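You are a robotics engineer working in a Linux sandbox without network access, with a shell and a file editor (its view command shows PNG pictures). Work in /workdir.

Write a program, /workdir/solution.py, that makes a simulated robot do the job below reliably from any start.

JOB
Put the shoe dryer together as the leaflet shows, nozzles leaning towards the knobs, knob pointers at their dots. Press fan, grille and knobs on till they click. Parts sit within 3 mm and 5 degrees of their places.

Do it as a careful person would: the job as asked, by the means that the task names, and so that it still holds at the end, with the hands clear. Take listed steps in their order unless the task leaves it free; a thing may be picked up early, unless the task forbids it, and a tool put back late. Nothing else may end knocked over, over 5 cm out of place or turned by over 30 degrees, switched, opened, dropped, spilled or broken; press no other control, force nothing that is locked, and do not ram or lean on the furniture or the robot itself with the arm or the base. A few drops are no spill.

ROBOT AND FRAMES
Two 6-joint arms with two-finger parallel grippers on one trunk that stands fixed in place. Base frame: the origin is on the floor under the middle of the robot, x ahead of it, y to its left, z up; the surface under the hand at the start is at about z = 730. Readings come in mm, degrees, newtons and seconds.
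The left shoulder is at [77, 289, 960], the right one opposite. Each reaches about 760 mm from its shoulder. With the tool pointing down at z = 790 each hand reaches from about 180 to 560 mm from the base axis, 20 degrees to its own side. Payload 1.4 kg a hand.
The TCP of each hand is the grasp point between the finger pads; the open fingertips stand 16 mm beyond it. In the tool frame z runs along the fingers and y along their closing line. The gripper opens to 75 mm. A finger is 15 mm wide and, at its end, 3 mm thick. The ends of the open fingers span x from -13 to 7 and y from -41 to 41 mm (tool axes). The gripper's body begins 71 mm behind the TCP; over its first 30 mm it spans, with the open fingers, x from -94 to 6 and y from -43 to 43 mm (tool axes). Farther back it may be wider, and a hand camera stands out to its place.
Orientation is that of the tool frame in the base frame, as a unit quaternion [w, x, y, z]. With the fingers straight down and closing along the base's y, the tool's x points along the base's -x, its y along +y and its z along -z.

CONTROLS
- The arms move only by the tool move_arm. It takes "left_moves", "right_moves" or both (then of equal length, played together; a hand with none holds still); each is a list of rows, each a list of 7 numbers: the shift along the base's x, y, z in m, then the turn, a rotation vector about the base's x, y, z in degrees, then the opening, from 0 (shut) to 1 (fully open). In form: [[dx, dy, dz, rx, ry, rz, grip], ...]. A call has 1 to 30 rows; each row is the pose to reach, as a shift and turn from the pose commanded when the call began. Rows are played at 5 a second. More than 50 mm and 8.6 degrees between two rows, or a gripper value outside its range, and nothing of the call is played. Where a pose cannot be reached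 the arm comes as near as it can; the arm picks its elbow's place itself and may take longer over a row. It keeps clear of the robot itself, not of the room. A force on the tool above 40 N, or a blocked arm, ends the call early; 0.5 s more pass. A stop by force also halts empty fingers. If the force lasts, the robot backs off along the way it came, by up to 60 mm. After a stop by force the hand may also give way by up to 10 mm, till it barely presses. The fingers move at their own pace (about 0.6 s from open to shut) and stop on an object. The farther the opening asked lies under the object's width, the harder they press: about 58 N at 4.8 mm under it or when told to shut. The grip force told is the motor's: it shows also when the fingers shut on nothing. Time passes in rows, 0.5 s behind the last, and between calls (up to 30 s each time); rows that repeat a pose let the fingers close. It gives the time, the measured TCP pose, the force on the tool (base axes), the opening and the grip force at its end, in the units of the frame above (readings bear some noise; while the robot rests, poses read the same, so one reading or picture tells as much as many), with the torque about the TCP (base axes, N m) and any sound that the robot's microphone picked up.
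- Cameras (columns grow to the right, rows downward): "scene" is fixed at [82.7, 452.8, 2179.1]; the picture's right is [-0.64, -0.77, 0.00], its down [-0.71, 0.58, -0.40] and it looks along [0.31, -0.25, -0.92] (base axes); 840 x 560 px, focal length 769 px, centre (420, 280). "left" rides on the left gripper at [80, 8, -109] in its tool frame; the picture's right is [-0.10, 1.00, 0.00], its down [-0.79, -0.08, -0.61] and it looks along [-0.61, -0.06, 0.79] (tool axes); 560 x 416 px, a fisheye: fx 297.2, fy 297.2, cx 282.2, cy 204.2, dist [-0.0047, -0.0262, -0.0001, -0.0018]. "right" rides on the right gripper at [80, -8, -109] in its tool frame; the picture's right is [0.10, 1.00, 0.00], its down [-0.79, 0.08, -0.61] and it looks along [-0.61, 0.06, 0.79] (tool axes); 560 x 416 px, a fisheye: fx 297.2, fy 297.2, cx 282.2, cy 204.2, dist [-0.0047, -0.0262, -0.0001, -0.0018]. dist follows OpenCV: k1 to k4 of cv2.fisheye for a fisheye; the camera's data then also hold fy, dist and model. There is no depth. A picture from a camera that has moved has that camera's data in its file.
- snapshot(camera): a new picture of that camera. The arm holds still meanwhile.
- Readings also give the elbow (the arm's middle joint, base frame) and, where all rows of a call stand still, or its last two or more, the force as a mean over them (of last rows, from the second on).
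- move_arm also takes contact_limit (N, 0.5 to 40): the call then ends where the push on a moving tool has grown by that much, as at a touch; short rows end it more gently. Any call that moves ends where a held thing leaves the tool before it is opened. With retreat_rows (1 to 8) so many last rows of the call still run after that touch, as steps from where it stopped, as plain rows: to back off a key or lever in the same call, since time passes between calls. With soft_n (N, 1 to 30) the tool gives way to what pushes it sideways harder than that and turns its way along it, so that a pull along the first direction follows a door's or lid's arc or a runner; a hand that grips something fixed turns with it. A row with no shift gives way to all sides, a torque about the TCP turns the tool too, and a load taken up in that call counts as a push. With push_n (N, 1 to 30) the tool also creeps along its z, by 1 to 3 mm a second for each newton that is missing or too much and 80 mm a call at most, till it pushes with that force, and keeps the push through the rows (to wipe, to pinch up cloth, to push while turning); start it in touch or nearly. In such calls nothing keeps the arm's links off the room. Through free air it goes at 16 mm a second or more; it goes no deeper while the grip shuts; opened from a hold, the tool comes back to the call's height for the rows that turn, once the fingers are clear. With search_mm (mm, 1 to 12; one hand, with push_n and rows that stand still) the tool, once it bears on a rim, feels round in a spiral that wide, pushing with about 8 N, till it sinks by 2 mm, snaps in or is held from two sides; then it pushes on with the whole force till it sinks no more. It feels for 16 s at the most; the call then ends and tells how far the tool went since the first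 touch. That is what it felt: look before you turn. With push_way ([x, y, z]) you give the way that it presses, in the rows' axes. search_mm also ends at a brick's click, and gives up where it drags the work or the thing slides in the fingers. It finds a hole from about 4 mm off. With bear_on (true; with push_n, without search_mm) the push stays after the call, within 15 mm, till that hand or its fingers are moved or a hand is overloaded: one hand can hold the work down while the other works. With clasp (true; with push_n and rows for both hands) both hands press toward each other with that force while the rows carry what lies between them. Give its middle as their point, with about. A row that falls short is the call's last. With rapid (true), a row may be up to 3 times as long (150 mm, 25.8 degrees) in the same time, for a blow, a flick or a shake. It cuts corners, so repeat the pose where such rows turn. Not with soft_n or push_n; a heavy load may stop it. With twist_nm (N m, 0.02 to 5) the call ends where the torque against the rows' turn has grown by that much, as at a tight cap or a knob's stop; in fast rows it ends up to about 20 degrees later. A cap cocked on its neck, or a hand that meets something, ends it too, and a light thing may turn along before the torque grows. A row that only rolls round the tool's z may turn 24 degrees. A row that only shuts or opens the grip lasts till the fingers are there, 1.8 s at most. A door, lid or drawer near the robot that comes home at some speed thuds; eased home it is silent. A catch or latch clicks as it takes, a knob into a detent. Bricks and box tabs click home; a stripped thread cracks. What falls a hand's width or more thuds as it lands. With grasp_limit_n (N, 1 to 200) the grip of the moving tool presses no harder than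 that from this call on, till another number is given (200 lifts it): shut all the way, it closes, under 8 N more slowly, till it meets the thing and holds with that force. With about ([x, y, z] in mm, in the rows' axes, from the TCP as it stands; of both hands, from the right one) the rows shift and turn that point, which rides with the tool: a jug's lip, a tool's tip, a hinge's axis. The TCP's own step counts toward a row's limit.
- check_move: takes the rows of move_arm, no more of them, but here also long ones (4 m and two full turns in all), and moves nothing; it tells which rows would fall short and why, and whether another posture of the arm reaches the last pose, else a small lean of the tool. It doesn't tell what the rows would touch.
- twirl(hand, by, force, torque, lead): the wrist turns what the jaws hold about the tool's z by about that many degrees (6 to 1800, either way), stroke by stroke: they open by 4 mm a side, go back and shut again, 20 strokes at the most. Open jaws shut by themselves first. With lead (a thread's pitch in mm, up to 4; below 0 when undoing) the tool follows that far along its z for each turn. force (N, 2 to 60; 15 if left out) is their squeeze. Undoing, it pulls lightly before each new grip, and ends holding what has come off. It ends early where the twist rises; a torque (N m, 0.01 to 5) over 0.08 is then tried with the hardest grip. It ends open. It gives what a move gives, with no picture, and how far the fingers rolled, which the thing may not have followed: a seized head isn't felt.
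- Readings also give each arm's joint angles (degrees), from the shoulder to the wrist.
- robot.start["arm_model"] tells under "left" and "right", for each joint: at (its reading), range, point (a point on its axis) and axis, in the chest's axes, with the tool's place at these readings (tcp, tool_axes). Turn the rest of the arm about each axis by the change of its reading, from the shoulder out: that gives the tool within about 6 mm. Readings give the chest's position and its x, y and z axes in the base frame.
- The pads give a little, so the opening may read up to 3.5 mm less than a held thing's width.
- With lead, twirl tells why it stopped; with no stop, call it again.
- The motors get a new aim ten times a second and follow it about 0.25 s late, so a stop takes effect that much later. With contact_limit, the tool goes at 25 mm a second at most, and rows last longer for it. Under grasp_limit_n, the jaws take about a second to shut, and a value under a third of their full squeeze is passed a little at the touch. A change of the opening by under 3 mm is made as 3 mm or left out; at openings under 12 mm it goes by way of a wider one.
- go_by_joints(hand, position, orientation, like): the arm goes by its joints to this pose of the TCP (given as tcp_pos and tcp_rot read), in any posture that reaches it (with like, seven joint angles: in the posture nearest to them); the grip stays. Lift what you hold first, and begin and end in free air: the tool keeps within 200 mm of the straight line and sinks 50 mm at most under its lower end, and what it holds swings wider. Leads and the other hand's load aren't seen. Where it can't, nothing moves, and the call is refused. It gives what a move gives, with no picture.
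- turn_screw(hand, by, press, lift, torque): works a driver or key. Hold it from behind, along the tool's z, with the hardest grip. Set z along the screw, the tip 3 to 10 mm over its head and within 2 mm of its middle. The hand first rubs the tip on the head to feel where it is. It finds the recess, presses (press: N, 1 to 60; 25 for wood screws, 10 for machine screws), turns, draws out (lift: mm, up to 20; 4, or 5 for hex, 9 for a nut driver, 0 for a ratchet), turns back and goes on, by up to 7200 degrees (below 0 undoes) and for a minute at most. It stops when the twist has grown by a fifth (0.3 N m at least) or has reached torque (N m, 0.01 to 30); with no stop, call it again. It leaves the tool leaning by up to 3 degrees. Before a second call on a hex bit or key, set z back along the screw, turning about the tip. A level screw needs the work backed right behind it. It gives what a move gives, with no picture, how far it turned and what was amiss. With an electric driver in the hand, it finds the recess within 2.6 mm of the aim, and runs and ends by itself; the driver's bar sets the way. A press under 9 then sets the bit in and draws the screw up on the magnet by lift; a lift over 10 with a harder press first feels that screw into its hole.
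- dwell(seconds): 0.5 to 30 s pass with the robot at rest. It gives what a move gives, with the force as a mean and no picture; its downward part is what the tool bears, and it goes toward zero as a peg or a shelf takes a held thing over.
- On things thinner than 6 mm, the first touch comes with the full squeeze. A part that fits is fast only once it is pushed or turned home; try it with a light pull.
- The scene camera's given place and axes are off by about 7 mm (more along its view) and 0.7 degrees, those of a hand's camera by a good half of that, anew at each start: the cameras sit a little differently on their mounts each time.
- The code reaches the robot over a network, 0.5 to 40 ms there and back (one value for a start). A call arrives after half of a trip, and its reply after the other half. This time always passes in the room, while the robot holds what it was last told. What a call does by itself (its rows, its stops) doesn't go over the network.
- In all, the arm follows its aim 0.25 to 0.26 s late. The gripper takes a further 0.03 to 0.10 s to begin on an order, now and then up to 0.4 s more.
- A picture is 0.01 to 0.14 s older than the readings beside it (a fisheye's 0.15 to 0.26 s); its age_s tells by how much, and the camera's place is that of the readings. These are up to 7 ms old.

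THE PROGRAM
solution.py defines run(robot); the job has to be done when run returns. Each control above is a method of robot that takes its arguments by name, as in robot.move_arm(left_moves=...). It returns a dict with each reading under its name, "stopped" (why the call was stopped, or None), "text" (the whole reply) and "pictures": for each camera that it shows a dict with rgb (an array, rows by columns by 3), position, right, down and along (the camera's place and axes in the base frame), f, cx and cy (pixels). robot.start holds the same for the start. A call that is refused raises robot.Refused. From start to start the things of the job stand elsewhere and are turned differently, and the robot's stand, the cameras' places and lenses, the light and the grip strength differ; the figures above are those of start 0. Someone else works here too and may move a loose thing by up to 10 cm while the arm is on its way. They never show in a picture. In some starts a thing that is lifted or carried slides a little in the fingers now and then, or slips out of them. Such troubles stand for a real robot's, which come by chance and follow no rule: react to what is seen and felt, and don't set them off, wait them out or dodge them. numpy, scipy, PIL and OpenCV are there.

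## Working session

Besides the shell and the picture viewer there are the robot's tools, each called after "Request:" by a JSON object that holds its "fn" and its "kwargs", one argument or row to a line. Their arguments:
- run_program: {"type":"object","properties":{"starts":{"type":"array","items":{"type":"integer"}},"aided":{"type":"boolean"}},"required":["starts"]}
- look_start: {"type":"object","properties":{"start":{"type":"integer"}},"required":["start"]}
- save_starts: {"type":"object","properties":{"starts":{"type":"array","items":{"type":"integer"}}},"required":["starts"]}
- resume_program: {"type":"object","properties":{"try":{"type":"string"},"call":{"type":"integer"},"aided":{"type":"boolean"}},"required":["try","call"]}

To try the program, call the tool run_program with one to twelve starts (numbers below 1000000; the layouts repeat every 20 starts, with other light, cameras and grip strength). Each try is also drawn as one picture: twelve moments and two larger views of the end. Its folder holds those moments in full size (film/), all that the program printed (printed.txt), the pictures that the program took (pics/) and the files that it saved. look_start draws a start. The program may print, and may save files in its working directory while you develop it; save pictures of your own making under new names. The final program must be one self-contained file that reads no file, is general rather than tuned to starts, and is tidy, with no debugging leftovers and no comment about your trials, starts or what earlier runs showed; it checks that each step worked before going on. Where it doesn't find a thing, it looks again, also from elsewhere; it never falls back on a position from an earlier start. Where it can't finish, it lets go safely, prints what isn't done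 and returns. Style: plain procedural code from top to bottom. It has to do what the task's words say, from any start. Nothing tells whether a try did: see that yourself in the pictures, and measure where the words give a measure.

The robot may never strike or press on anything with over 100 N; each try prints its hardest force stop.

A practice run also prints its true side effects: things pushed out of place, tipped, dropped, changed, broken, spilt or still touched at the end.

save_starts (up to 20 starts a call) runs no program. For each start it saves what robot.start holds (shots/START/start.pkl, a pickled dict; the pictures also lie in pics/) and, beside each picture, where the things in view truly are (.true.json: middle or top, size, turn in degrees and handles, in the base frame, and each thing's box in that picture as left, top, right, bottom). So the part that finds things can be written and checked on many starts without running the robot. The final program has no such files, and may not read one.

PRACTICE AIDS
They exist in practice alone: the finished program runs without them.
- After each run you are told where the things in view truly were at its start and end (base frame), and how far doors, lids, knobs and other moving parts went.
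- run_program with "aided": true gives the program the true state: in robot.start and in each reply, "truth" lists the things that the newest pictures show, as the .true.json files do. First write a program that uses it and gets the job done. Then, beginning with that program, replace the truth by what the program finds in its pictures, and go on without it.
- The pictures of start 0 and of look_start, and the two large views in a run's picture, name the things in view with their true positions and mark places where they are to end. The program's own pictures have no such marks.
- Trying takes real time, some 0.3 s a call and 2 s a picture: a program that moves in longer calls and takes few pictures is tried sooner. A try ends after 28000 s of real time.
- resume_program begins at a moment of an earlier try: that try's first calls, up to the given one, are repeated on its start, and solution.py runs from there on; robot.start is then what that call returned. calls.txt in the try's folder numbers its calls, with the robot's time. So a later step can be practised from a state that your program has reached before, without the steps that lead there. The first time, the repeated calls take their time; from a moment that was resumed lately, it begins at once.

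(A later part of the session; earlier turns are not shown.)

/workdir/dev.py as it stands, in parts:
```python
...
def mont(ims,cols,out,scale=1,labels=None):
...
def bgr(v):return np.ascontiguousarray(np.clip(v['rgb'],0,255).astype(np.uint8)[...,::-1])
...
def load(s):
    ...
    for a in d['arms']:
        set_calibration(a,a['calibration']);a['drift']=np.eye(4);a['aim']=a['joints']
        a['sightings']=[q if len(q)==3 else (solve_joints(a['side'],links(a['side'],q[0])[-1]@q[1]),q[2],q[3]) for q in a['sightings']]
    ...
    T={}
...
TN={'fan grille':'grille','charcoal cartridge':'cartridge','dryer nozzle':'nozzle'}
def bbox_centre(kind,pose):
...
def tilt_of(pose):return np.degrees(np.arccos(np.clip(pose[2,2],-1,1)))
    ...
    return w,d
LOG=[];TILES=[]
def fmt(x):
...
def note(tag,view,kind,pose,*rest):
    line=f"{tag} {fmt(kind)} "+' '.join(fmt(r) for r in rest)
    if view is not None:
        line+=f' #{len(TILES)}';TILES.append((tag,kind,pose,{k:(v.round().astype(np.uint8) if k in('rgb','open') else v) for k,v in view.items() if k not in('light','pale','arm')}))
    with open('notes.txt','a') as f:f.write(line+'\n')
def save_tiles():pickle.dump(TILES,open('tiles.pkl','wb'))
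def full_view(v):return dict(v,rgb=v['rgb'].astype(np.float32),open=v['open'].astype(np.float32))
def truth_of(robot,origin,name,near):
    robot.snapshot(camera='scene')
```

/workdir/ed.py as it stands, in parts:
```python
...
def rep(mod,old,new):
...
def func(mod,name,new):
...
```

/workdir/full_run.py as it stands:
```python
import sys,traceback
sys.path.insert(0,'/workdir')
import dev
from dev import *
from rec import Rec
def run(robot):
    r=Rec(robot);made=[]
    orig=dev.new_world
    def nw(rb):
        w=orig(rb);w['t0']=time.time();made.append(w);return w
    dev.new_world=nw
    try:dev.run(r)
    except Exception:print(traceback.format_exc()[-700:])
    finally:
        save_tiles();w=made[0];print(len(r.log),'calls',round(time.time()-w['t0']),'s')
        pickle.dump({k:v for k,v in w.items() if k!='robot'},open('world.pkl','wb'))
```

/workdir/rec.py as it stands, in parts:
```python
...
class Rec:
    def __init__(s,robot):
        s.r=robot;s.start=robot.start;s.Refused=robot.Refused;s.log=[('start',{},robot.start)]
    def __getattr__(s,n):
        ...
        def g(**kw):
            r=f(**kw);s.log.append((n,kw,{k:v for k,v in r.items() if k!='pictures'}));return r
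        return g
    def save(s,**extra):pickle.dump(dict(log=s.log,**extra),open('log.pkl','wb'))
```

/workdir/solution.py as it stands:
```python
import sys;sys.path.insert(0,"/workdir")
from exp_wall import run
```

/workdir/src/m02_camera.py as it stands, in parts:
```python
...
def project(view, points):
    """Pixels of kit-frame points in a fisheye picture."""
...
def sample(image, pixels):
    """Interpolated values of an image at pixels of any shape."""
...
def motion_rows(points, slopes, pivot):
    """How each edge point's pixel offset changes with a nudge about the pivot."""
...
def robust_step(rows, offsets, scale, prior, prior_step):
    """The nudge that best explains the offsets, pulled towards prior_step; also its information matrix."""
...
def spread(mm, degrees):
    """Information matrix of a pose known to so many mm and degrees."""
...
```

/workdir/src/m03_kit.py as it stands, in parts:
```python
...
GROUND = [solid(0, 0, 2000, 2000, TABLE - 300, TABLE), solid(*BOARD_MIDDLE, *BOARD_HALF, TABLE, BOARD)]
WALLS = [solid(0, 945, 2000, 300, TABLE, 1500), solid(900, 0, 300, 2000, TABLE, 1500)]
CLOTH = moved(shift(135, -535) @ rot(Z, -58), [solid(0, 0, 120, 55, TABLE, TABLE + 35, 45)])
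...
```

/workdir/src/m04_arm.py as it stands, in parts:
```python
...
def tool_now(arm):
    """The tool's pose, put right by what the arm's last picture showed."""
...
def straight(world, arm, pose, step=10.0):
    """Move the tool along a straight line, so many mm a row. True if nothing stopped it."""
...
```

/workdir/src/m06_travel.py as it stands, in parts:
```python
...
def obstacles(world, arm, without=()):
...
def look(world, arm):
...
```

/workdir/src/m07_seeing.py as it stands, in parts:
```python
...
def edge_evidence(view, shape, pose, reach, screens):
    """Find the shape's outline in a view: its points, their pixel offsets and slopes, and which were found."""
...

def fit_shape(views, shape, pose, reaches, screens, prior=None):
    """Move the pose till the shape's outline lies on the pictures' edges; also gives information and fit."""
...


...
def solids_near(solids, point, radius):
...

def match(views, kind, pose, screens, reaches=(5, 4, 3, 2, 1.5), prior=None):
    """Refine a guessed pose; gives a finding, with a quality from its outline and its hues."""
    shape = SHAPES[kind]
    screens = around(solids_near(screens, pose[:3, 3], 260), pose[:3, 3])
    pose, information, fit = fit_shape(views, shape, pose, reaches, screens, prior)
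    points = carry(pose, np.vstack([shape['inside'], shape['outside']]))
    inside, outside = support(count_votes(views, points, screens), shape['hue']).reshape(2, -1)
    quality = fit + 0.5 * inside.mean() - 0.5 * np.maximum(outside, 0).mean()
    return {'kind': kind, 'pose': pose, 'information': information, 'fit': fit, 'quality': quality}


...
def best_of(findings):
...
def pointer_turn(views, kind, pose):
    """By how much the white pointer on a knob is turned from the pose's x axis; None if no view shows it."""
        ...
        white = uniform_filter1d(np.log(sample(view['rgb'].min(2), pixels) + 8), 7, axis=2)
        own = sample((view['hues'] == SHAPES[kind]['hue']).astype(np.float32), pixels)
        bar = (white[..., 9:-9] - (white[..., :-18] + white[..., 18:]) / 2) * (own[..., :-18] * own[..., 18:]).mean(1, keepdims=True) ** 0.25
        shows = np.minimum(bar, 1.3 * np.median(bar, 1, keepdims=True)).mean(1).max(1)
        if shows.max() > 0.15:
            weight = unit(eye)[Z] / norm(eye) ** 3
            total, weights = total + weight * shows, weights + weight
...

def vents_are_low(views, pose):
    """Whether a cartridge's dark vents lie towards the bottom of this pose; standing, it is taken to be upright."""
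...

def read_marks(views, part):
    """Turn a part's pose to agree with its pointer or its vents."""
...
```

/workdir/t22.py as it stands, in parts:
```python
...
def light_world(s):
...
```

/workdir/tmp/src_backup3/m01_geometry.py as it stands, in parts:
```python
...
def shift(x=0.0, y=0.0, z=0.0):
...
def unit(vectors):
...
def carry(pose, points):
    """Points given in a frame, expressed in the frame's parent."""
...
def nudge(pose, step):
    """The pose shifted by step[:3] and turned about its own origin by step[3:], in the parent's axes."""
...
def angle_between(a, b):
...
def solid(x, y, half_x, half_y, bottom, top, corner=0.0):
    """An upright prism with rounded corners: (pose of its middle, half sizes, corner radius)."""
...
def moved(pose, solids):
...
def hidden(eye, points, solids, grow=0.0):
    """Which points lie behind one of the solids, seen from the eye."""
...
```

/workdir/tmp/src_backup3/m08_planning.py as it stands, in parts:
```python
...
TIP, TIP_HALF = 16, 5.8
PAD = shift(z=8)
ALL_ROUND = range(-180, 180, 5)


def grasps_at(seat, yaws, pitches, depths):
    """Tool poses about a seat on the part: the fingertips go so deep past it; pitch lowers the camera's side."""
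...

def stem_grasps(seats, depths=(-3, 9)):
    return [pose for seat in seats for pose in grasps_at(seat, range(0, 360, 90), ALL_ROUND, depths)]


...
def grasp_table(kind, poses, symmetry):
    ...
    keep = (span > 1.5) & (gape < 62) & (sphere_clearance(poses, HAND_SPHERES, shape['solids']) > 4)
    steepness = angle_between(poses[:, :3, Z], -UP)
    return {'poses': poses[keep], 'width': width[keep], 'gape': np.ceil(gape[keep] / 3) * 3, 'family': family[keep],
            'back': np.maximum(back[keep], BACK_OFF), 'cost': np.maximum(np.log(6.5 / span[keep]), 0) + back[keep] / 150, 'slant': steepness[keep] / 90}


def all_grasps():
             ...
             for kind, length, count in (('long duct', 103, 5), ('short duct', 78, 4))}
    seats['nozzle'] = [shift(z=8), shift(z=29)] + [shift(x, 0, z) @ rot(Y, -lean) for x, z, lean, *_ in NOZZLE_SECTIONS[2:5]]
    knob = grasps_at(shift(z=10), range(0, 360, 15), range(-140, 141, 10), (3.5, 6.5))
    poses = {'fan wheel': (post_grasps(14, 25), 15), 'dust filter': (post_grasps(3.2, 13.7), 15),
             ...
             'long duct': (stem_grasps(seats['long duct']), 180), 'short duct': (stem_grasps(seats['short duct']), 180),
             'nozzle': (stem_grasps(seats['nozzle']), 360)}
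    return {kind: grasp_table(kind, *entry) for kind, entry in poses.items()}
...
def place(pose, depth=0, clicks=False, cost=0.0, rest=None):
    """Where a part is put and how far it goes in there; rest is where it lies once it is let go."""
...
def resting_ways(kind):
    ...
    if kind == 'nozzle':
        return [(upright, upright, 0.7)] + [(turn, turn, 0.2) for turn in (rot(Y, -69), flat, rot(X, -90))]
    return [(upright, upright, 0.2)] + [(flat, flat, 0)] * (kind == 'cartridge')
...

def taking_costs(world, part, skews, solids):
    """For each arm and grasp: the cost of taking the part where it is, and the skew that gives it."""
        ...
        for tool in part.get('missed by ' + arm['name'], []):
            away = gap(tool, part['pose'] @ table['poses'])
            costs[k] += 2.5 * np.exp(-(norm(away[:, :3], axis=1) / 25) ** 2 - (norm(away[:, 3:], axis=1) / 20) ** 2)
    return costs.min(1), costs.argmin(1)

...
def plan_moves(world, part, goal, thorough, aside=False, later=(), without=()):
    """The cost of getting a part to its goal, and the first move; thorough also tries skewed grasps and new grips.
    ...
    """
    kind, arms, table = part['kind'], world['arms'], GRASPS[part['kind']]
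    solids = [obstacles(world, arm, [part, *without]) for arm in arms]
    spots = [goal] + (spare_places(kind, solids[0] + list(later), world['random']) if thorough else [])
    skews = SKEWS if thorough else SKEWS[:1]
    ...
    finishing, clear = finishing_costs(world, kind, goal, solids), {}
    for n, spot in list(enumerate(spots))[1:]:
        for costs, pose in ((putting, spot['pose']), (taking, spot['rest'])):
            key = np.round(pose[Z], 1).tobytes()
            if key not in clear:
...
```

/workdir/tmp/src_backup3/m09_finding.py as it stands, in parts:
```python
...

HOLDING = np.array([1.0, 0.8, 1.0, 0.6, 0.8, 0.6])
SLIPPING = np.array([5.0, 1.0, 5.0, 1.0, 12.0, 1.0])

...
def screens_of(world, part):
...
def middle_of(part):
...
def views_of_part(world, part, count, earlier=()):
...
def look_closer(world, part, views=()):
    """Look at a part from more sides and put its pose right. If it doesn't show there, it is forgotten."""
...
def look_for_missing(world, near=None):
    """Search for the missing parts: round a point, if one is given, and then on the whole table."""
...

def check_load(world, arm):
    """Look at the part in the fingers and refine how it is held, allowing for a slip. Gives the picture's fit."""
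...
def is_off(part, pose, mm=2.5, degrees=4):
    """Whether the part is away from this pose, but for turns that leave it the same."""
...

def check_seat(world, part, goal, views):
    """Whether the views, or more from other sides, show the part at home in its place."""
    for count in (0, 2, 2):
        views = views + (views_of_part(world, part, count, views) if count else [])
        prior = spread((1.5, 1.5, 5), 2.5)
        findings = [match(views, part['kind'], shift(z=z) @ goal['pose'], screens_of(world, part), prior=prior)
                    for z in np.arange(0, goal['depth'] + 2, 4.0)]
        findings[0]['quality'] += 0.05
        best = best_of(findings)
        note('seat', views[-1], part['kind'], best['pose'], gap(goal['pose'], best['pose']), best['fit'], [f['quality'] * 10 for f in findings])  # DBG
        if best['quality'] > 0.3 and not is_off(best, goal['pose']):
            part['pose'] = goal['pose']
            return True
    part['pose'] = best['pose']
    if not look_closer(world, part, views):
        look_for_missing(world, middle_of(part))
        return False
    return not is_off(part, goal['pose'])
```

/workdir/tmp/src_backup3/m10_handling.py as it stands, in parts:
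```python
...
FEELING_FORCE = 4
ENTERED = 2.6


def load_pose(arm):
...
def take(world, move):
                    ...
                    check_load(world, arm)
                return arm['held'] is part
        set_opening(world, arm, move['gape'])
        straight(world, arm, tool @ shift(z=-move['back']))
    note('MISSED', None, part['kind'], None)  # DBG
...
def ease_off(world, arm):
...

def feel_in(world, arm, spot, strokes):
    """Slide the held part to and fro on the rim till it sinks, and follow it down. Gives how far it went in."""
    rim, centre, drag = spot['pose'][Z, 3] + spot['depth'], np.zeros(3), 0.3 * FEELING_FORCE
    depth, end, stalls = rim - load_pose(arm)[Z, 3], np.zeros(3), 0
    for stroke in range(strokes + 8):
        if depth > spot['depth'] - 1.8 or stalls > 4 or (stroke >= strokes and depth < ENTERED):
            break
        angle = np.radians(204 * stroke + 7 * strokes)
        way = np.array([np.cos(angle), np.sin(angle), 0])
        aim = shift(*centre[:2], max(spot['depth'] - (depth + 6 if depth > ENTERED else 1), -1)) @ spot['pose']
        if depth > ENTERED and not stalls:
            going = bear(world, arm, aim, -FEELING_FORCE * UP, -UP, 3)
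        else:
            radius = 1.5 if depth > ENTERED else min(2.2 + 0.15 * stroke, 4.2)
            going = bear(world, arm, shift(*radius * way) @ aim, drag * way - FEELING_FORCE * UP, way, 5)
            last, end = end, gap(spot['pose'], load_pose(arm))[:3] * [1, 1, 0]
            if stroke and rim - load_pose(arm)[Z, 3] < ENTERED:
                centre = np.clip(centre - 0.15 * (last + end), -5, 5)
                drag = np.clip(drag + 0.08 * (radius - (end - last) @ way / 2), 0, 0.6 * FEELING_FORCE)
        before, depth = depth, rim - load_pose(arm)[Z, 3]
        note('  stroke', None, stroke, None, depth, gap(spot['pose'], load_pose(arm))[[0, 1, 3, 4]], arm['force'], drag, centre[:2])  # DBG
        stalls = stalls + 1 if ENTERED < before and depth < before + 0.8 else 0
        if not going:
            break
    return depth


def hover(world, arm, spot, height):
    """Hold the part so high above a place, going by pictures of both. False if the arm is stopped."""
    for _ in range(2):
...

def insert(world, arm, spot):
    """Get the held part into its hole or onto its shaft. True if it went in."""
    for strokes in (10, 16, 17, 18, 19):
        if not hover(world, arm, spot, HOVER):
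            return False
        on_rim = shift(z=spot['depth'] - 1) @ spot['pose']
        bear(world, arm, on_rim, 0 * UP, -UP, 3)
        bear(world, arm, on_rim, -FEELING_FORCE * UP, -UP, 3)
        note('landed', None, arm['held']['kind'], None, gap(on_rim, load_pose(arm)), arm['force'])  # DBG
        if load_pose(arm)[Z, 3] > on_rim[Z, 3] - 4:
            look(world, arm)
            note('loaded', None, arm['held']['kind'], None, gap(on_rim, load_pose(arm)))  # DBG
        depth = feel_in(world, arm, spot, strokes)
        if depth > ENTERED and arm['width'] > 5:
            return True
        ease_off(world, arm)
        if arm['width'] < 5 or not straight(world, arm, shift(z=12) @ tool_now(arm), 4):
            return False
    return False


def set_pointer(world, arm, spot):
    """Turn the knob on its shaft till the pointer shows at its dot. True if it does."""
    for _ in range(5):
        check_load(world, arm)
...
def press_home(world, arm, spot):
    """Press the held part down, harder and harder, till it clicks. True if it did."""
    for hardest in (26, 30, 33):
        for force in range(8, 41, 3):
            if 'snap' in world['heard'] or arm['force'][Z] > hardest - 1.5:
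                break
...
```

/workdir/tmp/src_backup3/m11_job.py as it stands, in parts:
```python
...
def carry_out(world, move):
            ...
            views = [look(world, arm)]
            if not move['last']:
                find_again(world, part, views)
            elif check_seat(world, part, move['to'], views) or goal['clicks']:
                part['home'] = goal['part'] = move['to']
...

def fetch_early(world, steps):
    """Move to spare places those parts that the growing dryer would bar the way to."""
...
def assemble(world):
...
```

```bash
cd /workdir; cat > e2.py <<'E'
from ed import *
rep('m03','solid(0, 945, 2000','solid(0, 951, 2000')
# seeing
func('m07','fit_shape','''
def fit_shape(views, shape, pose, reaches, screens, prior, expected):
    """Move the pose till the shape's outline lies on the pictures' edges; also gives information and fit."""
    pivot = shift(*shape['middle'])
    pose, expected = pose @ pivot, expected @ pivot
    for reach in reaches:
        evidence = [edge_evidence(view, shape, pose @ inv(pivot), reach, screens) for view in views]
        points, offsets, slopes, found, telling = (np.concatenate(column) for column in zip(*evidence))
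        rows = motion_rows(points[found], slopes[found], pose[:3, 3])
        step, information = robust_step(rows, offsets[found], 0.25 + reach / 5, prior, gap(pose, expected))
        pose = nudge(pose, step)
    fit = np.sum(np.exp(-0.5 * ((offsets[found] - rows @ step) / 0.6) ** 2)) / (telling.sum() + 20)
    return pose @ inv(pivot), information, fit
''')
rep('m07',"reaches=(5, 4, 3, 2, 1.5), prior=None):\n    \"\"\"Refine a guessed pose; gives a finding, with a quality from its outline and its hues.\"\"\"",
 "reaches=(5, 4, 3, 2, 1.5), prior=spread(10, 15), expected=None):\n    \"\"\"Refine a guessed pose, pulled towards the expected one; gives a finding, with a quality from outline and hues.\"\"\"")
rep('m07',"fit_shape(views, shape, pose, reaches, screens, prior)\n    points","fit_shape(views, shape, pose, reaches, screens, prior, pose if expected is None else expected)\n    points")
rep('m07',"""        own = sample((view['hues'] == SHAPES[kind]['hue']).astype(np.float32), pixels)
        bar = (white[..., 9:-9] - (white[..., :-18] + white[..., 18:]) / 2) * (own[..., :-18] * own[..., 18:]).mean(1, keepdims=True) ** 0.25
        shows = np.minimum(bar, 1.3 * np.median(bar, 1, keepdims=True)).mean(1).max(1)
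        if shows.max() > 0.15:
""","""        own = sample(np.float32(view['hues'] == SHAPES[kind]['hue']) + np.float32(view['hues'] == UNSURE) / 2, pixels)
        flanked = (own[..., :-18] * own[..., 18:]).mean(1, keepdims=True) ** 0.25
        bar = (white[..., 9:-9] - (white[..., :-18] + white[..., 18:]) / 2) * flanked
        shows = np.minimum(bar, 1.3 * np.median(bar, 1, keepdims=True)).mean(1).max(1)
        if shows.max() > np.clip(4 * np.percentile(shows, 75), 0.05, 0.15):
""")
func('m07','read_marks','''
def read_marks(views, part, trust=1.0):
    """Turn a part's pose to agree with its pointer or its vents."""
    if part['kind'] == 'cartridge' and not vents_are_low(views, part['pose']):
        part['pose'] = part['pose'] @ shift(z=44) @ rot(Y, 180)
    turn = pointer_turn(views, part['kind'], part['pose']) if part['kind'].endswith('knob') else None
    if turn is not None:
        small = abs(turn) < 6 and part.get('pointer seen')
        part['pose'], part['pointer seen'] = part['pose'] @ rot(Z, trust * turn if small else turn), True
    return part
''')
rep('m07',"return {'kind': kind, 'pose': pose, 'information': information, 'fit': fit, 'quality': quality}","return {'kind': kind, 'pose': pose, 'information': information, 'fit': fit, 'quality': quality, 'pointer seen': False}")
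# planning
rep('m08',"""def stem_grasps(seats, depths=(-3, 9)):
    return [pose for seat in seats for pose in grasps_at(seat, range(0, 360, 90), ALL_ROUND, depths)]
""","""def stem_grasps(seats, depths=(-3, 9), yaws=range(0, 360, 90), pitches=ALL_ROUND):
    return [pose for seat in seats for pose in grasps_at(seat, yaws, pitches, depths)]
""")
rep('m08',"""    steepness = angle_between(poses[:, :3, Z], -UP)
    return {'poses': poses[keep], 'width': width[keep], 'gape': np.ceil(gape[keep] / 3) * 3, 'family': family[keep],
            'back': np.maximum(back[keep], BACK_OFF), 'cost': np.maximum(np.log(6.5 / span[keep]), 0) + back[keep] / 150, 'slant': steepness[keep] / 90}
""","""    sight = unit(carry(poses, [HAND_CAMERA])[:, 0] - shape['middle'])
    end_on = kind.endswith('duct') * np.maximum(1 - norm(sight[:, :2], axis=1) / 0.42, 0)
    table = {'poses': poses, 'width': width, 'gape': np.ceil(gape / 3) * 3, 'family': family,
             'back': np.maximum(back, BACK_OFF), 'slant': angle_between(poses[:, :3, Z], -UP) / 90,
             'cost': np.log(6.5 / np.clip(span, 1, 6.5)) + back / 150 + 1.5 * end_on}
    return {name: column[keep] for name, column in table.items()}
""")
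rep('m08',"PAD = shift(z=8)\n","PAD = shift(z=8)\nHAND_CAMERA = (80, 0, -109)\n")
rep('m08',"""    seats['nozzle'] = [shift(z=8), shift(z=29)] + [shift(x, 0, z) @ rot(Y, -lean) for x, z, lean, *_ in NOZZLE_SECTIONS[2:5]]
""","""    stem, head = [shift(z=8), shift(z=29)], [shift(x, 0, z) @ rot(Y, -lean) for x, z, lean, *_ in NOZZLE_SECTIONS[2:5]]
    nozzle = stem_grasps(stem + head, yaws=(0, 180)) + stem_grasps(stem, yaws=(90, 270), pitches=range(55, 306, 5))
""")
rep('m08',"'nozzle': (stem_grasps(seats['nozzle']), 360)}","'nozzle': (nozzle, 360)}")
rep('m08',"        return [(upright, upright, 0.7)] + [(turn, turn, 0.2) for turn in (rot(Y, -69), flat, rot(X, -90))]","        return [(rot(Y, -69), rot(Y, -69), 0.2)] + [(side, side, 0.7) for side in (flat, rot(X, -90))]")
rep('m08',"""    kind, arms, table = part['kind'], world['arms'], GRASPS[part['kind']]
    solids = [obstacles(world, arm, [part, *without]) for arm in arms]
""","""    kind, arms, table = part['kind'], world['arms'], dict(GRASPS[part['kind']])
    for grasp in part.get('bad grasps', []):
        table['cost'] = table['cost'] + 1.5 * likeness(grasp, table['poses'])
    solids = [obstacles(world, arm, [part, *without]) for arm in arms]
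""")
rep('m08',"""            away = gap(tool, part['pose'] @ table['poses'])
            costs[k] += 2.5 * np.exp(-(norm(away[:, :3], axis=1) / 25) ** 2 - (norm(away[:, 3:], axis=1) / 20) ** 2)
""","""            costs[k] += 2.5 * likeness(tool, part['pose'] @ table['poses'])
""")
rep('m08','def taking_costs(','''def likeness(pose, poses):
    """From 0 to 1: how much each of the tool poses is like the one."""
    away = gap(pose, poses)
    return np.exp(-(norm(away[:, :3], axis=1) / 25) ** 2 - (norm(away[:, 3:], axis=1) / 20) ** 2)


def taking_costs(''')
rep('m08',"""    for n, spot in list(enumerate(spots))[1:]:
        for costs""","""    for n, spot in list(enumerate(spots))[1:]:
        spot['cost'] += 0.4 * part.get('detours', 0)
        for costs""")
# finding
rep('m09',"HOLDING = np.array([1.0, 0.8, 1.0, 0.6, 0.8, 0.6])\nSLIPPING = np.array([5.0, 1.0, 5.0, 1.0, 12.0, 1.0])","HOLDING = np.array([0.7, 0.5, 0.7, 0.5, 0.8, 0.5])\nSLIPPING = np.array([4.0, 0.5, 5.0, 0.5, 7.0, 0.5])\nACROSS_SIGHT = 1.8")
func('m09','check_load','''
def match_load(view, kind, tool, in_hand, screens, random):
    """Two findings of a held part: about as it was thought to be held, and after a slip in the fingers."""
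    expected, pivot = tool @ in_hand, shift(*SHAPES[kind]['middle'])
    lever = np.eye(6)
    lever[:3, 3:] = np.radians(np.cross(np.eye(3), (in_hand @ pivot - PAD)[:3, 3])).T
    lever = np.kron(np.eye(2), tool[:3, :3]) @ lever
    firm, slipping = (lever @ np.diag(play ** 2) @ lever.T for play in (HOLDING, SLIPPING))
    sight = unit((expected @ pivot - view['pose'])[:3, 3])
    firm[:3, :3] += ACROSS_SIGHT ** 2 * (np.eye(3) - np.outer(sight, sight))
    findings = []
    for play, count, reaches in ((firm, 4, (6, 4, 3, 2, 1.5)), (firm + slipping, 14, (9, 7, 5, 4, 3, 2, 1.5))):
        steps = np.vstack([np.zeros(6), random.multivariate_normal(np.zeros(6), play, count)])
        tried = [match([view], kind, nudge(expected @ pivot, step) @ inv(pivot), screens, reaches, inv(play), expected)
                 for step in steps]
        for finding in tried:
            step = gap(expected @ pivot, finding['pose'] @ pivot)
            finding['quality'] -= 0.012 * step @ inv(play) @ step
        findings.append(best_of(tried))
    return findings


def check_load(world, arm):
    """Look at the part in the fingers and refine how it is held, allowing for a slip."""
    view, part = look(world, arm), arm['held']
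    tool, kind = view['pose'] @ inv(arm['mount']), part['kind']
    best, slipped = match_load(view, kind, tool, arm['in hand'], screens_of(world, part), world['random'])
    view['load'] = tool, arm['in hand'], solids_near(screens_of(world, part), tool[:3, 3], 260)  # DBG
    note('load', view, kind, best['pose'], gap(arm['in hand'], inv(tool) @ best['pose'])[[0, 1, 2, 4]], best['fit'], best['quality'], 'slip', slipped['quality'], gap(arm['in hand'], inv(tool) @ slipped['pose'])[[0, 1, 2, 4]], 'SLIPPED' * int(slipped['quality'] > 1.2 * best['quality'] + 0.1), view['anchored'])  # DBG
    best = slipped if slipped['quality'] > 1.2 * best['quality'] + 0.1 else best
    if best['fit'] > 0.15:
        part['pose'] = best['pose']
        arm['in hand'] = inv(tool) @ (read_marks([view], part, 0.5) if kind.endswith('knob') else part)['pose']
''')
func('m09','check_seat','''
def check_seat(world, part, goal, views):
    """Whether the views, or more from other sides, show the part at home in its place."""
    kind, screens = part['kind'], screens_of(world, part)
    for count, enough, lead in ((0, 0.5, 0.05), (2, 0.42, 0), (2, 0.35, -0.03)):
        views = views + (views_of_part(world, part, count, views) if count else [])
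        home = match(views, kind, goal['pose'], screens, prior=spread((1, 1, 2.5), 1.5))
        rivals = [match(views, kind, shift(*world['random'].normal(0, 4, 2), z) @ goal['pose'], screens, (8, 6, 4, 3, 2, 1.5),
                        spread(6, 4), shift(z=z) @ goal['pose']) for z in np.arange(4, goal['depth'] + 3, 3.0)]
        rivals = [rival for rival in rivals if is_off(rival, goal['pose'], 4, 8)]
        best = best_of([dict(home, quality=home['quality'] - lead)] + rivals)
        note('seat', views[-1], kind, home['pose'], gap(goal['pose'], home['pose']), home['fit'], home['quality'], 'rivals', [f['quality'] * 10 for f in rivals])  # DBG
        if home['quality'] > enough and not is_off(best, goal['pose']):
            part['pose'] = goal['pose']
            return True
    part['pose'] = best['pose']
    if not look_closer(world, part, views):
        look_for_missing(world, middle_of(part))
        return False
    if not is_off(part, goal['pose']):
        part['pose'] = goal['pose']
    return part['pose'] is goal['pose']
''')
# handling
rep('m10',"""                return arm['held'] is part
        set_opening""","""                return arm['held'] is part
            part.setdefault('bad grasps', []).append(grasp)
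        set_opening""")
func('m10','feel_in','''
def feel_in(world, arm, spot, strokes):
    """Slide the held part to and fro on the rim till it sinks, and follow it down. Gives its depths on the way."""
    rim, centre, drag = spot['pose'][Z, 3] + spot['depth'], np.zeros(3), 0.3 * FEELING_FORCE
    depths, end, idle = [rim - load_pose(arm)[Z, 3]], np.zeros(3), 0
    while depths[-1] < spot['depth'] - 1.8 and len(depths) < strokes + 9:
        sunk = has_sunk(depths)
        if idle > (strokes if abs(depths[0]) < ENTERED and not sunk else 4):
            break
        angle = np.radians(204 * len(depths) + 7 * strokes)
        way = np.array([np.cos(angle), np.sin(angle), 0])
        follows = not idle and (sunk or depths[-1] > ENTERED)
        aim = shift(*centre[:2], max(spot['depth'] - (depths[-1] + 6 if sunk or follows else depths[0] + 1), -1)) @ spot['pose']
        if follows:
            going = bear(world, arm, aim, -FEELING_FORCE * UP, -UP, 3)
        else:
            radius = 1.5 if sunk else min(2.05 + 0.15 * len(depths), 4.2)
            going = bear(world, arm, shift(*radius * way) @ aim, drag * way - FEELING_FORCE * UP, way, 5)
            last, end = end, gap(spot['pose'], load_pose(arm))[:3] * [1, 1, 0]
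            if idle and not sunk:
                centre = np.clip(centre - 0.15 * (last + end), -3.5, 3.5)
                drag = np.clip(drag + 0.08 * (radius - (end - last) @ way / 2), 0, 0.5 * FEELING_FORCE)
        depths.append(rim - load_pose(arm)[Z, 3])
        note('  stroke', None, len(depths), None, depths[-1], gap(spot['pose'], load_pose(arm))[[0, 1, 3, 4]], arm['force'], drag, centre[:2])  # DBG
        idle = 0 if has_sunk(depths) and depths[-1] > max(depths[:-1]) + 0.8 else idle + 1
        if not going or norm(end) > ASTRAY:
            break
    return depths
''')
rep('m10','def feel_in(','''def has_sunk(depths):
    return depths[-1] > np.median(depths[:max(len(depths) // 3, 1)]) + ENTERED


def feel_in(''')
rep('m10',"ENTERED = 2.6\n","ENTERED = 2.6\nASTRAY = 9\n")
func('m10','insert','''
def insert(world, arm, spot):
    """Get the held part into its hole or onto its shaft. True if it went in."""
    for strokes in (10, 16, 17, 18, 19):
        if not hover(world, arm, spot, HOVER):
            return False
        on_rim = shift(z=spot['depth'] - 1) @ spot['pose']
        bear(world, arm, on_rim, 0 * UP, -UP, 3)
        bear(world, arm, on_rim, -FEELING_FORCE * UP, -UP, 3)
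        note('landed', None, arm['held']['kind'], None, gap(on_rim, load_pose(arm)), arm['force'])  # DBG
        if load_pose(arm)[Z, 3] > on_rim[Z, 3] - 4:
            look(world, arm)
            note('loaded', None, arm['held']['kind'], None, gap(on_rim, load_pose(arm)))  # DBG
        depths = feel_in(world, arm, spot, strokes)
        beside = norm(gap(spot['pose'], load_pose(arm))[:2]) > ASTRAY or depths[-1] > spot['depth'] + 7
        if arm['width'] > 5 and not beside and (has_sunk(depths) or depths[-1] > max(spot['depth'] - 3, 3.5)):
            return True
        ease_off(world, arm)
        if arm['width'] < 5 or not straight(world, arm, shift(z=12 + max(depths[-1], 0)) @ tool_now(arm), 4):
            return False
        if not beside and abs(np.median(depths)) > 1.5:
            correct_depth(arm, np.clip(np.median(depths), -6, 6))
    return False
''')
rep('m10','def insert(','''def correct_depth(arm, higher):
    """The held part was felt to be so much higher than thought: shift it along the line of sight, as no picture can."""
    sight = unit(carry(arm['in hand'], SHAPES[arm['held']['kind']]['middle']) - arm['mount'][:3, 3])
    rise = (tool_now(arm)[:3, :3] @ sight)[Z]
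    note('correct', None, arm['held']['kind'], None, higher, rise)  # DBG
    arm['in hand'] = shift(*sight * higher * rise / max(rise ** 2, 0.3)) @ arm['in hand']


def insert(''')
rep('m10',"for hardest in (26, 30, 33):","for hardest in (26, 29, 31):")
rep('m10',"""            if 'snap' in world['heard'] or arm['force'][Z] > hardest - 1.5:""","""            if 'snap' in world['heard'] or arm['force'][Z] > hardest - 1.5 or load_pose(arm)[Z, 3] < spot['pose'][Z, 3] - 12:""")
# job
rep('m11',"""            if not move['last']:
                find_again""","""            if not move['last']:
                part['detours'] = part.get('detours', 0) + 1
                find_again""")
func('m11','fetch_early','''
def cost_to_take(world, part, skews, more_solids):
    solids = [obstacles(world, arm, [part]) + more_solids for arm in world['arms']]
    return np.min(taking_costs(world, part, skews, solids)[0] + GRASPS[part['kind']]['cost'])


def fetch_early(world, steps):
    """Move to spare places those parts that the growing dryer would bar the way to."""
    built = []
    for kind, places in steps:
        built += [body for goal in places[:-1] for body in moved(goal['pose'], SHAPES[kind]['solids'])]
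        for part in spare_parts(world, kind):
            if (cost_to_take(world, part, SKEWS[:1], built) > 1.5
                    and cost_to_take(world, part, SKEWS, built) > cost_to_take(world, part, SKEWS, []) + 0.7):
                note('early', None, kind, None, middle_of(part))  # DBG
                move = plan_moves(world, part, places[-1], True, True, built)[1]
                if move is not None:
                    carry_out(world, move)
        built += moved(places[-1]['pose'], SHAPES[kind]['solids'])
''')
E
python3 e2.py && cat > e3.py <<'E'
s=open('dev.py').read()
s=s.replace('''    if view is not None:
        line+=f' #{len(TILES)}';''','''    if view is not None:
        if CUR and getattr(CUR[0]['robot'],'truth',None):
            o=np.mean([inv(a['stand'])[:3,3] for a in CUR[0]['arms']],0);o=np.array([round((o[0]-399)/50)*50+399,round((o[1]+59)/50)*50-59,799.])
            c=bbox_centre(kind,pose);T=[dict(t,c=np.array(t['centre'])-o) for t in CUR[0]['robot'].truth if TN.get(t['name'],t['name'])==kind]
            if T:
                t=min(T,key=lambda t:norm(t['c']-c));view['truth']=t;line+=f" ERR{fmt(c-t['c'])} tilt {tilt_of(pose):.0f}/{t['tilt']}"
        line+=f' #{len(TILES)}';''').replace('LOG=[];TILES=[]','LOG=[];TILES=[];CUR=[]').replace("a['drift']=np.eye(4);a['aim']=a['joints']","a['drift']=np.eye(4);a['aim']=a['joints'];a['tcp seen']=[]")
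open('dev.py','w').write(s)
s=open('rec.py').read()
s=s.replace("r=f(**kw);","r=f(**kw)\n            if n=='snapshot':t=r.get('truth');s.truth=t['things'] if isinstance(t,dict) else t\n            ").replace("s.r=robot;","s.truth=None;s.r=robot;")
open('rec.py','w').write(s)
s=open('full_run.py').read()
s=s.replace("made.append(w);","made.append(w);CUR.append(w);").replace("save_tiles();","save_tiles();r.save();")
open('full_run.py','w').write(s)
E
python3 e3.py; cat rec.py; python3 -c "
from dev import *
print({k:len(v['poses']) for k,v in GRASPS.items()})
for s in range(20):print(s,[(t['tilt'],t['centre'][2]) for t in load(s)['truth'] if 'nozzle' in t['name'] and t['tilt']],end='; ')
"; printf 'import sys;sys.path.insert(0,"/workdir")\nfrom full_run import run\n' > solution.py; cat t22.py
```

```text
"""dev: recording proxy for the robot"""
import pickle,time,cv2,numpy as np
class Rec:
    def __init__(s,robot):
        s.truth=None;s.r=robot;s.start=robot.start;s.Refused=robot.Refused;s.log=[('start',{},robot.start)]
    def __getattr__(s,n):
        f=getattr(s.r,n)
        def g(**kw):
            r=f(**kw)
            if n=='snapshot':t=r.get('truth');s.truth=t['things'] if isinstance(t,dict) else t
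            s.log.append((n,kw,{k:v for k,v in r.items() if k!='pictures'}));return r
        return g
    def save(s,**extra):pickle.dump(dict(log=s.log,**extra),open('log.pkl','wb'))
{'fan wheel': 504, 'dust filter': 504, 'grille': 504, 'heat knob': 1392, 'timer knob': 1392, 'cartridge': 2592, 'long duct': 2882, 'short duct': 2658, 'nozzle': 1481}
0 [(87, 749.0)]; 1 [(70, 752.0)]; 2 [(122, 754.0)]; 3 []; 4 []; 5 [(70, 741.0)]; 6 []; 7 [(71, 747.0)]; 8 [(40, 761.0)]; 9 [(70, 741.0), (5, 786.0)]; 10 [(70, 752.0)]; 11 [(70, 741.0), (4, 785.0)]; 12 [(122, 754.0), (6, 786.0)]; 13 [(70, 741.0)]; 14 []; 15 [(87, 760.0), (53, 763.0)]; 16 [(87, 751.0), (87, 760.0), (76, 757.0)]; 17 [(4, 785.0)]; 18 []; 19 [(5, 786.0)]; from dev import *
import itertools
def light_world(s):
    d=load(s);F,leaf=pickle.load(open(f'/workdir/tmp/found{s}.pkl','rb'))
    w={'robot':None,'arms':d['arms'],'parts':[],'unseen':[],'leaflet':leaf,'random':np.random.default_rng(0)}
    for k in SHAPES:w['parts']+=[dict(f) for f in F if f['kind']==k][:COUNTS.get(k,1)]
    for p in w['parts']:
        if p['kind']=='cartridge' and p['pose'][2,2]<-.5:p['pose']=p['pose']@shift(z=44)@rot(Y,180)
    return w,d
if __name__=='__main__':
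  for s in map(int,sys.argv[1:]):
    w,d=light_world(s);t=time.time();txt=f"{s} kit {d['origin'][:2]}"
    for kind,places in leaflet_steps():
        parts=[p for p in w['parts'] if p['kind']==kind];txt+=' |'
        for pl in places:
            if not parts:break
            for th in (False,True):
                R=[plan_moves(w,p,pl,th) for p in parts];i=int(np.argmin([r[0] for r in R]));c,m=R[i]
                if c<3.5:break
            if m is None:txt+=f" [X T{tilt_of(parts[i]['pose']):.0f} {parts[i]['pose'][:2,3].round()}]"
            else:txt+=f" {''.join('lr'[k] for k,_,_ in m['chain'])}{c:.1f}"+(f"s{m['skew'][0]:.0f}" if m['skew'][0] else '')+(f"({m['checked']})" if m['checked']>10 else '')
            parts[i]['pose']=pl['pose'];parts.pop(i)
    print(txt,round(time.time()-t),flush=True)
```

```bash
cd /workdir; cat > t39.py <<'E'
"""kinematic dry run of the planner on saved surveys"""
from dev import *
import dev
from t22 import light_world
for s in map(int,sys.argv[1:]):
    w,d=light_world(s);w['t0']=t=time.time();out=[]
    for a in w['arms']:a['held']=None
    def co(world,m):
        p=m['part'];out.append(f"{p['kind'][0]}{p['kind'][1]}:{m['arm']['name'][0]}"+(f"s{m['skew']:.0f}" if m['skew'] else '')+(f"/{m['slant']:.0f}" if m['slant']>50 else '')+('' if m['last'] else '>'))
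        p['pose']=m['to']['rest']
        if m['last']:p['home']=m['goal']['part']=m['to']
        else:p['detours']=p.get('detours',0)+1
    dev.carry_out=co;dev.find_again=lambda *a:None;dev.look_for_missing=lambda *a:None
    dev.note=lambda tag,v,k,p,*r:out.append(tag.upper()) if tag in('early','NO PLAN') else None
    left=assemble(w)
    print(s,d['origin'][:2],' '.join(out),'LEFT' if left else '',[(p['kind'],middle_of(p).round(),round(tilt_of(p['pose']))) for p in spare_parts(w,left[0])] if left else '',round(time.time()-t),flush=True)
E
(OMP_NUM_THREADS=1 python3 t39.py 0 1 2 3 4 5 6 7 8 9 > tmp/a.txt 2>&1 &  OMP_NUM_THREADS=1 python3 t39.py 10 11 12 13 14 15 16 17 18 19 > tmp/b.txt 2>&1; wait); cat tmp/a.txt tmp/b.txt
```

```text
Still running in the background as job /tmp/bash_jobs.1000/d3ab1a093757 (pid 5276).
```

```bash
cd /workdir; cat /tmp/bash_jobs.1000/d3ab1a093757/rc 2>/dev/null; pgrep -af t39.py; cat tmp/a.txt tmp/b.txt
```

```text
0 [499.  -9.] fa:r du:r gr:l ca:l ca:l> ca:r he:l ti:r lo:l lo:ls15/60 sh:r/50> no:r/125> sh:r/55> sh:r> sh:r> sh:r> sh:r> sh:r> sh:r> sh:r/55> no:r/90> no:r/90> no:r/90> no:r/90> no:r/90> no:r/90> no:l/90> no:l/90> no:l/90> no:l/90> no:l/90> no:l/90> no:l/90> no:l/90> no:l/90> no:l/90> no:l/90> no:l/90> no:l/90> no:l/90> no:l/90> no:l/90> no:l/90> no:l/90> no:l/90> no:l/90> no:l/90> no:l/90> LEFT [(np.str_('long duct'), array([215., 118., -51.]), 89), (np.str_('long duct'), array([203.,  66., -57.]), 90)] 591
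1 [449.  41.] EARLY no:r> fa:r du:r gr:l ca:l ca:l he:l ti:r lo:l lo:l/110> lo:l/60 lo:l lo:l/85 sh:l sh:l no:rs30> no:ls33> no:rs32> no:l no:r no:r/54 no:r   46
2 [399. -59.] EARLY lo:r> fa:r du:r gr:r ca:l ca:l he:rs21 ti:ls15 lo:l/75> lo:l/50 lo:l/105> lo:r/55 lo:l/125> lo:r lo:r sh:l sh:r no:r no:r no:r no:rs41/130> no:r/60   70
3 [499.  -9.] fa:r du:r gr:l ca:l ca:l he:l ti:r/100> ti:r> ti:r lo:l/85> lo:l/55 lo:ls14/130> lo:r/55 lo:l lo:ls14/95> lo:l/55 sh:l sh:l/65 no:rs14> no:r/66 no:rs30 NO PLAN NO PLAN LEFT [(np.str_('nozzle'), array([  38., -241.,  -11.]), 1), (np.str_('nozzle'), array([ -38., -210.,  -11.]), 1)] 99
10 [449.  41.] fa:l du:r gr:l ca:l ca:l he:l ti:l lo:l lo:l/120> lo:r/55 lo:l lo:l/85 sh:ls15/125> sh:r/65 sh:r/55 no:r> no:r> no:r> no:r> no:l/61 no:r no:r NO PLAN NO PLAN LEFT [(np.str_('nozzle'), array([  16., -172.,  -40.]), 68)] 68
11 [449.  -9.] EARLY no:rs15/95> fa:r du:r gr:l ca:l ca:r he:l ti:l lo:l lo:ls15/125> lo:r/50 lo:l lo:r sh:l sh:l/55 no:rs14> no:rs14/54> no:l> no:rs30> no:l no:r no:r no:r   62
12 [549. -59.] EARLY lo:rs28/80> fa:r du:r gr:r ca:l/55 ca:l> ca:r he:r ti:r lo:r/70> lo:l lo:l/105> lo:r/55 lo:l LEFT [] 34
13 [449.  -9.] fa:r du:r gr:l ca:l ca:l he:r ti:r lo:l lo:l/100> lo:r/55 lo:l lo:l/120> lo:r/50 sh:l sh:r/50 no:rs15> no:l> no:r/110> no:l> no:l no:r no:l no:r   61
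14 [499.  41.] fa:l du:r gr:l ca:l ca:r he:l ti:l lo:l lo:l/115> lo:r/55 lo:l lo:l/70 sh:l sh:ls33/115> sh:r/55 no:r/72 no:rs30> no:r NO PLAN NO PLAN LEFT [('nozzle', array([ 146., -143.,  -22.]), 1), (np.str_('nozzle'), array([  41., -179.,  -11.]), 1)] 44
15 [449. -59.] EARLY lo:r> fa:r du:r gr:r ca:l ca:l he:l ti:r lo:l lo:ls21/65 lo:l lo:r sh:l sh:l/125> sh:r/55 no:rs30 no:r no:r> no:r no:r/80   27
16 [449.  41.] fa:l du:r gr:l ca:l ca:l he:l ti:r/110> ti:r lo:l lo:ls32/105> lo:l/50 lo:l lo:l sh:l sh:l no:r/66 no:rs33/70 no:r/90> no:l/60 no:r/80   42
17 [449.  41.] fa:r du:r gr:l ca:l/80> ca:l/60 ca:l he:ls21 ti:l lo:l lo:l/120> lo:r lo:l lo:l/85 sh:l sh:r no:r/81 no:r no:r> no:r> no:r no:r   44
18 [399.  -9.] fa:r du:r gr:l ca:l ca:l he:r ti:r lo:l lo:l/85> lo:r/60 lo:l lo:l sh:l sh:l/125> sh:r/55 no:r> no:l> no:l no:r no:r no:r   37
19 [499.  -9.] EARLY lo:ls32/100> fa:r du:r gr:r ca:l ca:l/90> ca:r he:l ti:r lo:l lo:l/120> lo:l/60 lo:l lo:l sh:l sh:l> sh:r no:rs14> no:l no:r no:rs33> no:r no:r   42
```

```bash
cd /workdir; pkill -f t39.py
cat > t40.py <<'E'
from dev import *
from t22 import light_world
ims=[];lab=[]
for s,pt in ((0,(210,90,-50)),(4,None),(12,None)):
    w,d=light_world(s)
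    print(s,[(p['kind'][:6],middle_of(p).round().astype(int).tolist(),round(tilt_of(p['pose']))) for p in w['parts'] if p['kind'][:2] in('lo','sh','he','ti')])
    if s==12:print([(t['c'].tolist(),t['tilt']) for t in d['truth'] if t['name']=='long duct'])
    pt={0:(210,90,-50),12:(200,120,-50),4:[middle_of(p) for p in w['parts'] if 'knob' in p['kind'] and tilt_of(p['pose'])>30][0] if s==4 else 0}[s];pt=np.array(pt,float)
    V=[v for v in sorted(d['views'],key=lambda v:norm(v['pose'][:3,3]-pt)) if sample(v['open'],project(v,pt[None]))[0]>.9 and not hidden(v['pose'][:3,3],pt[None],[BASE])[0]][:3]
    for v in V:
        c=np.clip(project(v,pt[None])[0],100,[459,315]).astype(int);ims.append(np.clip(bgr(v)[c[1]-100:c[1]+100,c[0]-100:c[0]+100]*1.3,0,255).astype(np.uint8));lab.append(s)
mont(ims,5,'tmp/v.png',scale=1.6,labels=lab)
E
python3 t40.py
```

```text
0 [('heat k', [-158, 102, -50], 2), ('timer ', [-166, -81, -50], 1), ('long d', [-43, 343, -8], 0), ('long d', [215, 118, -51], 89), ('long d', [203, 66, -57], 90), ('long d', [99, 387, -8], 0), ('short ', [-189, 213, -17], 0), ('short ', [-92, 241, -17], 0)]
4 [('heat k', [-218, 83, -57], 87), ('timer ', [-181, -113, -50], 3), ('long d', [-68, 319, -7], 0), ('long d', [210, 29, -52], 90), ('long d', [80, 270, -6], 1), ('long d', [157, 390, -12], 172), ('short ', [160, 283, -28], 0), ('short ', [-135, 52, -17], 1)]
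12 [('heat k', [-155, 88, -50], 3), ('timer ', [-132, -85, -50], 0), ('long d', [170, 45, -19], 0), ('long d', [44, 261, -29], 76), ('long d', [12, 334, -16], 55), ('short ', [207, 225, -56], 90), ('short ', [189, 98, -56], 90)]
[([10.0, 334.0, -17.0], 56), ([45.0, 262.0, -30.0], 76), ([171.0, 45.0, -18.0], 0), ([-55.0, 483.0, -51.0], 90)]
```

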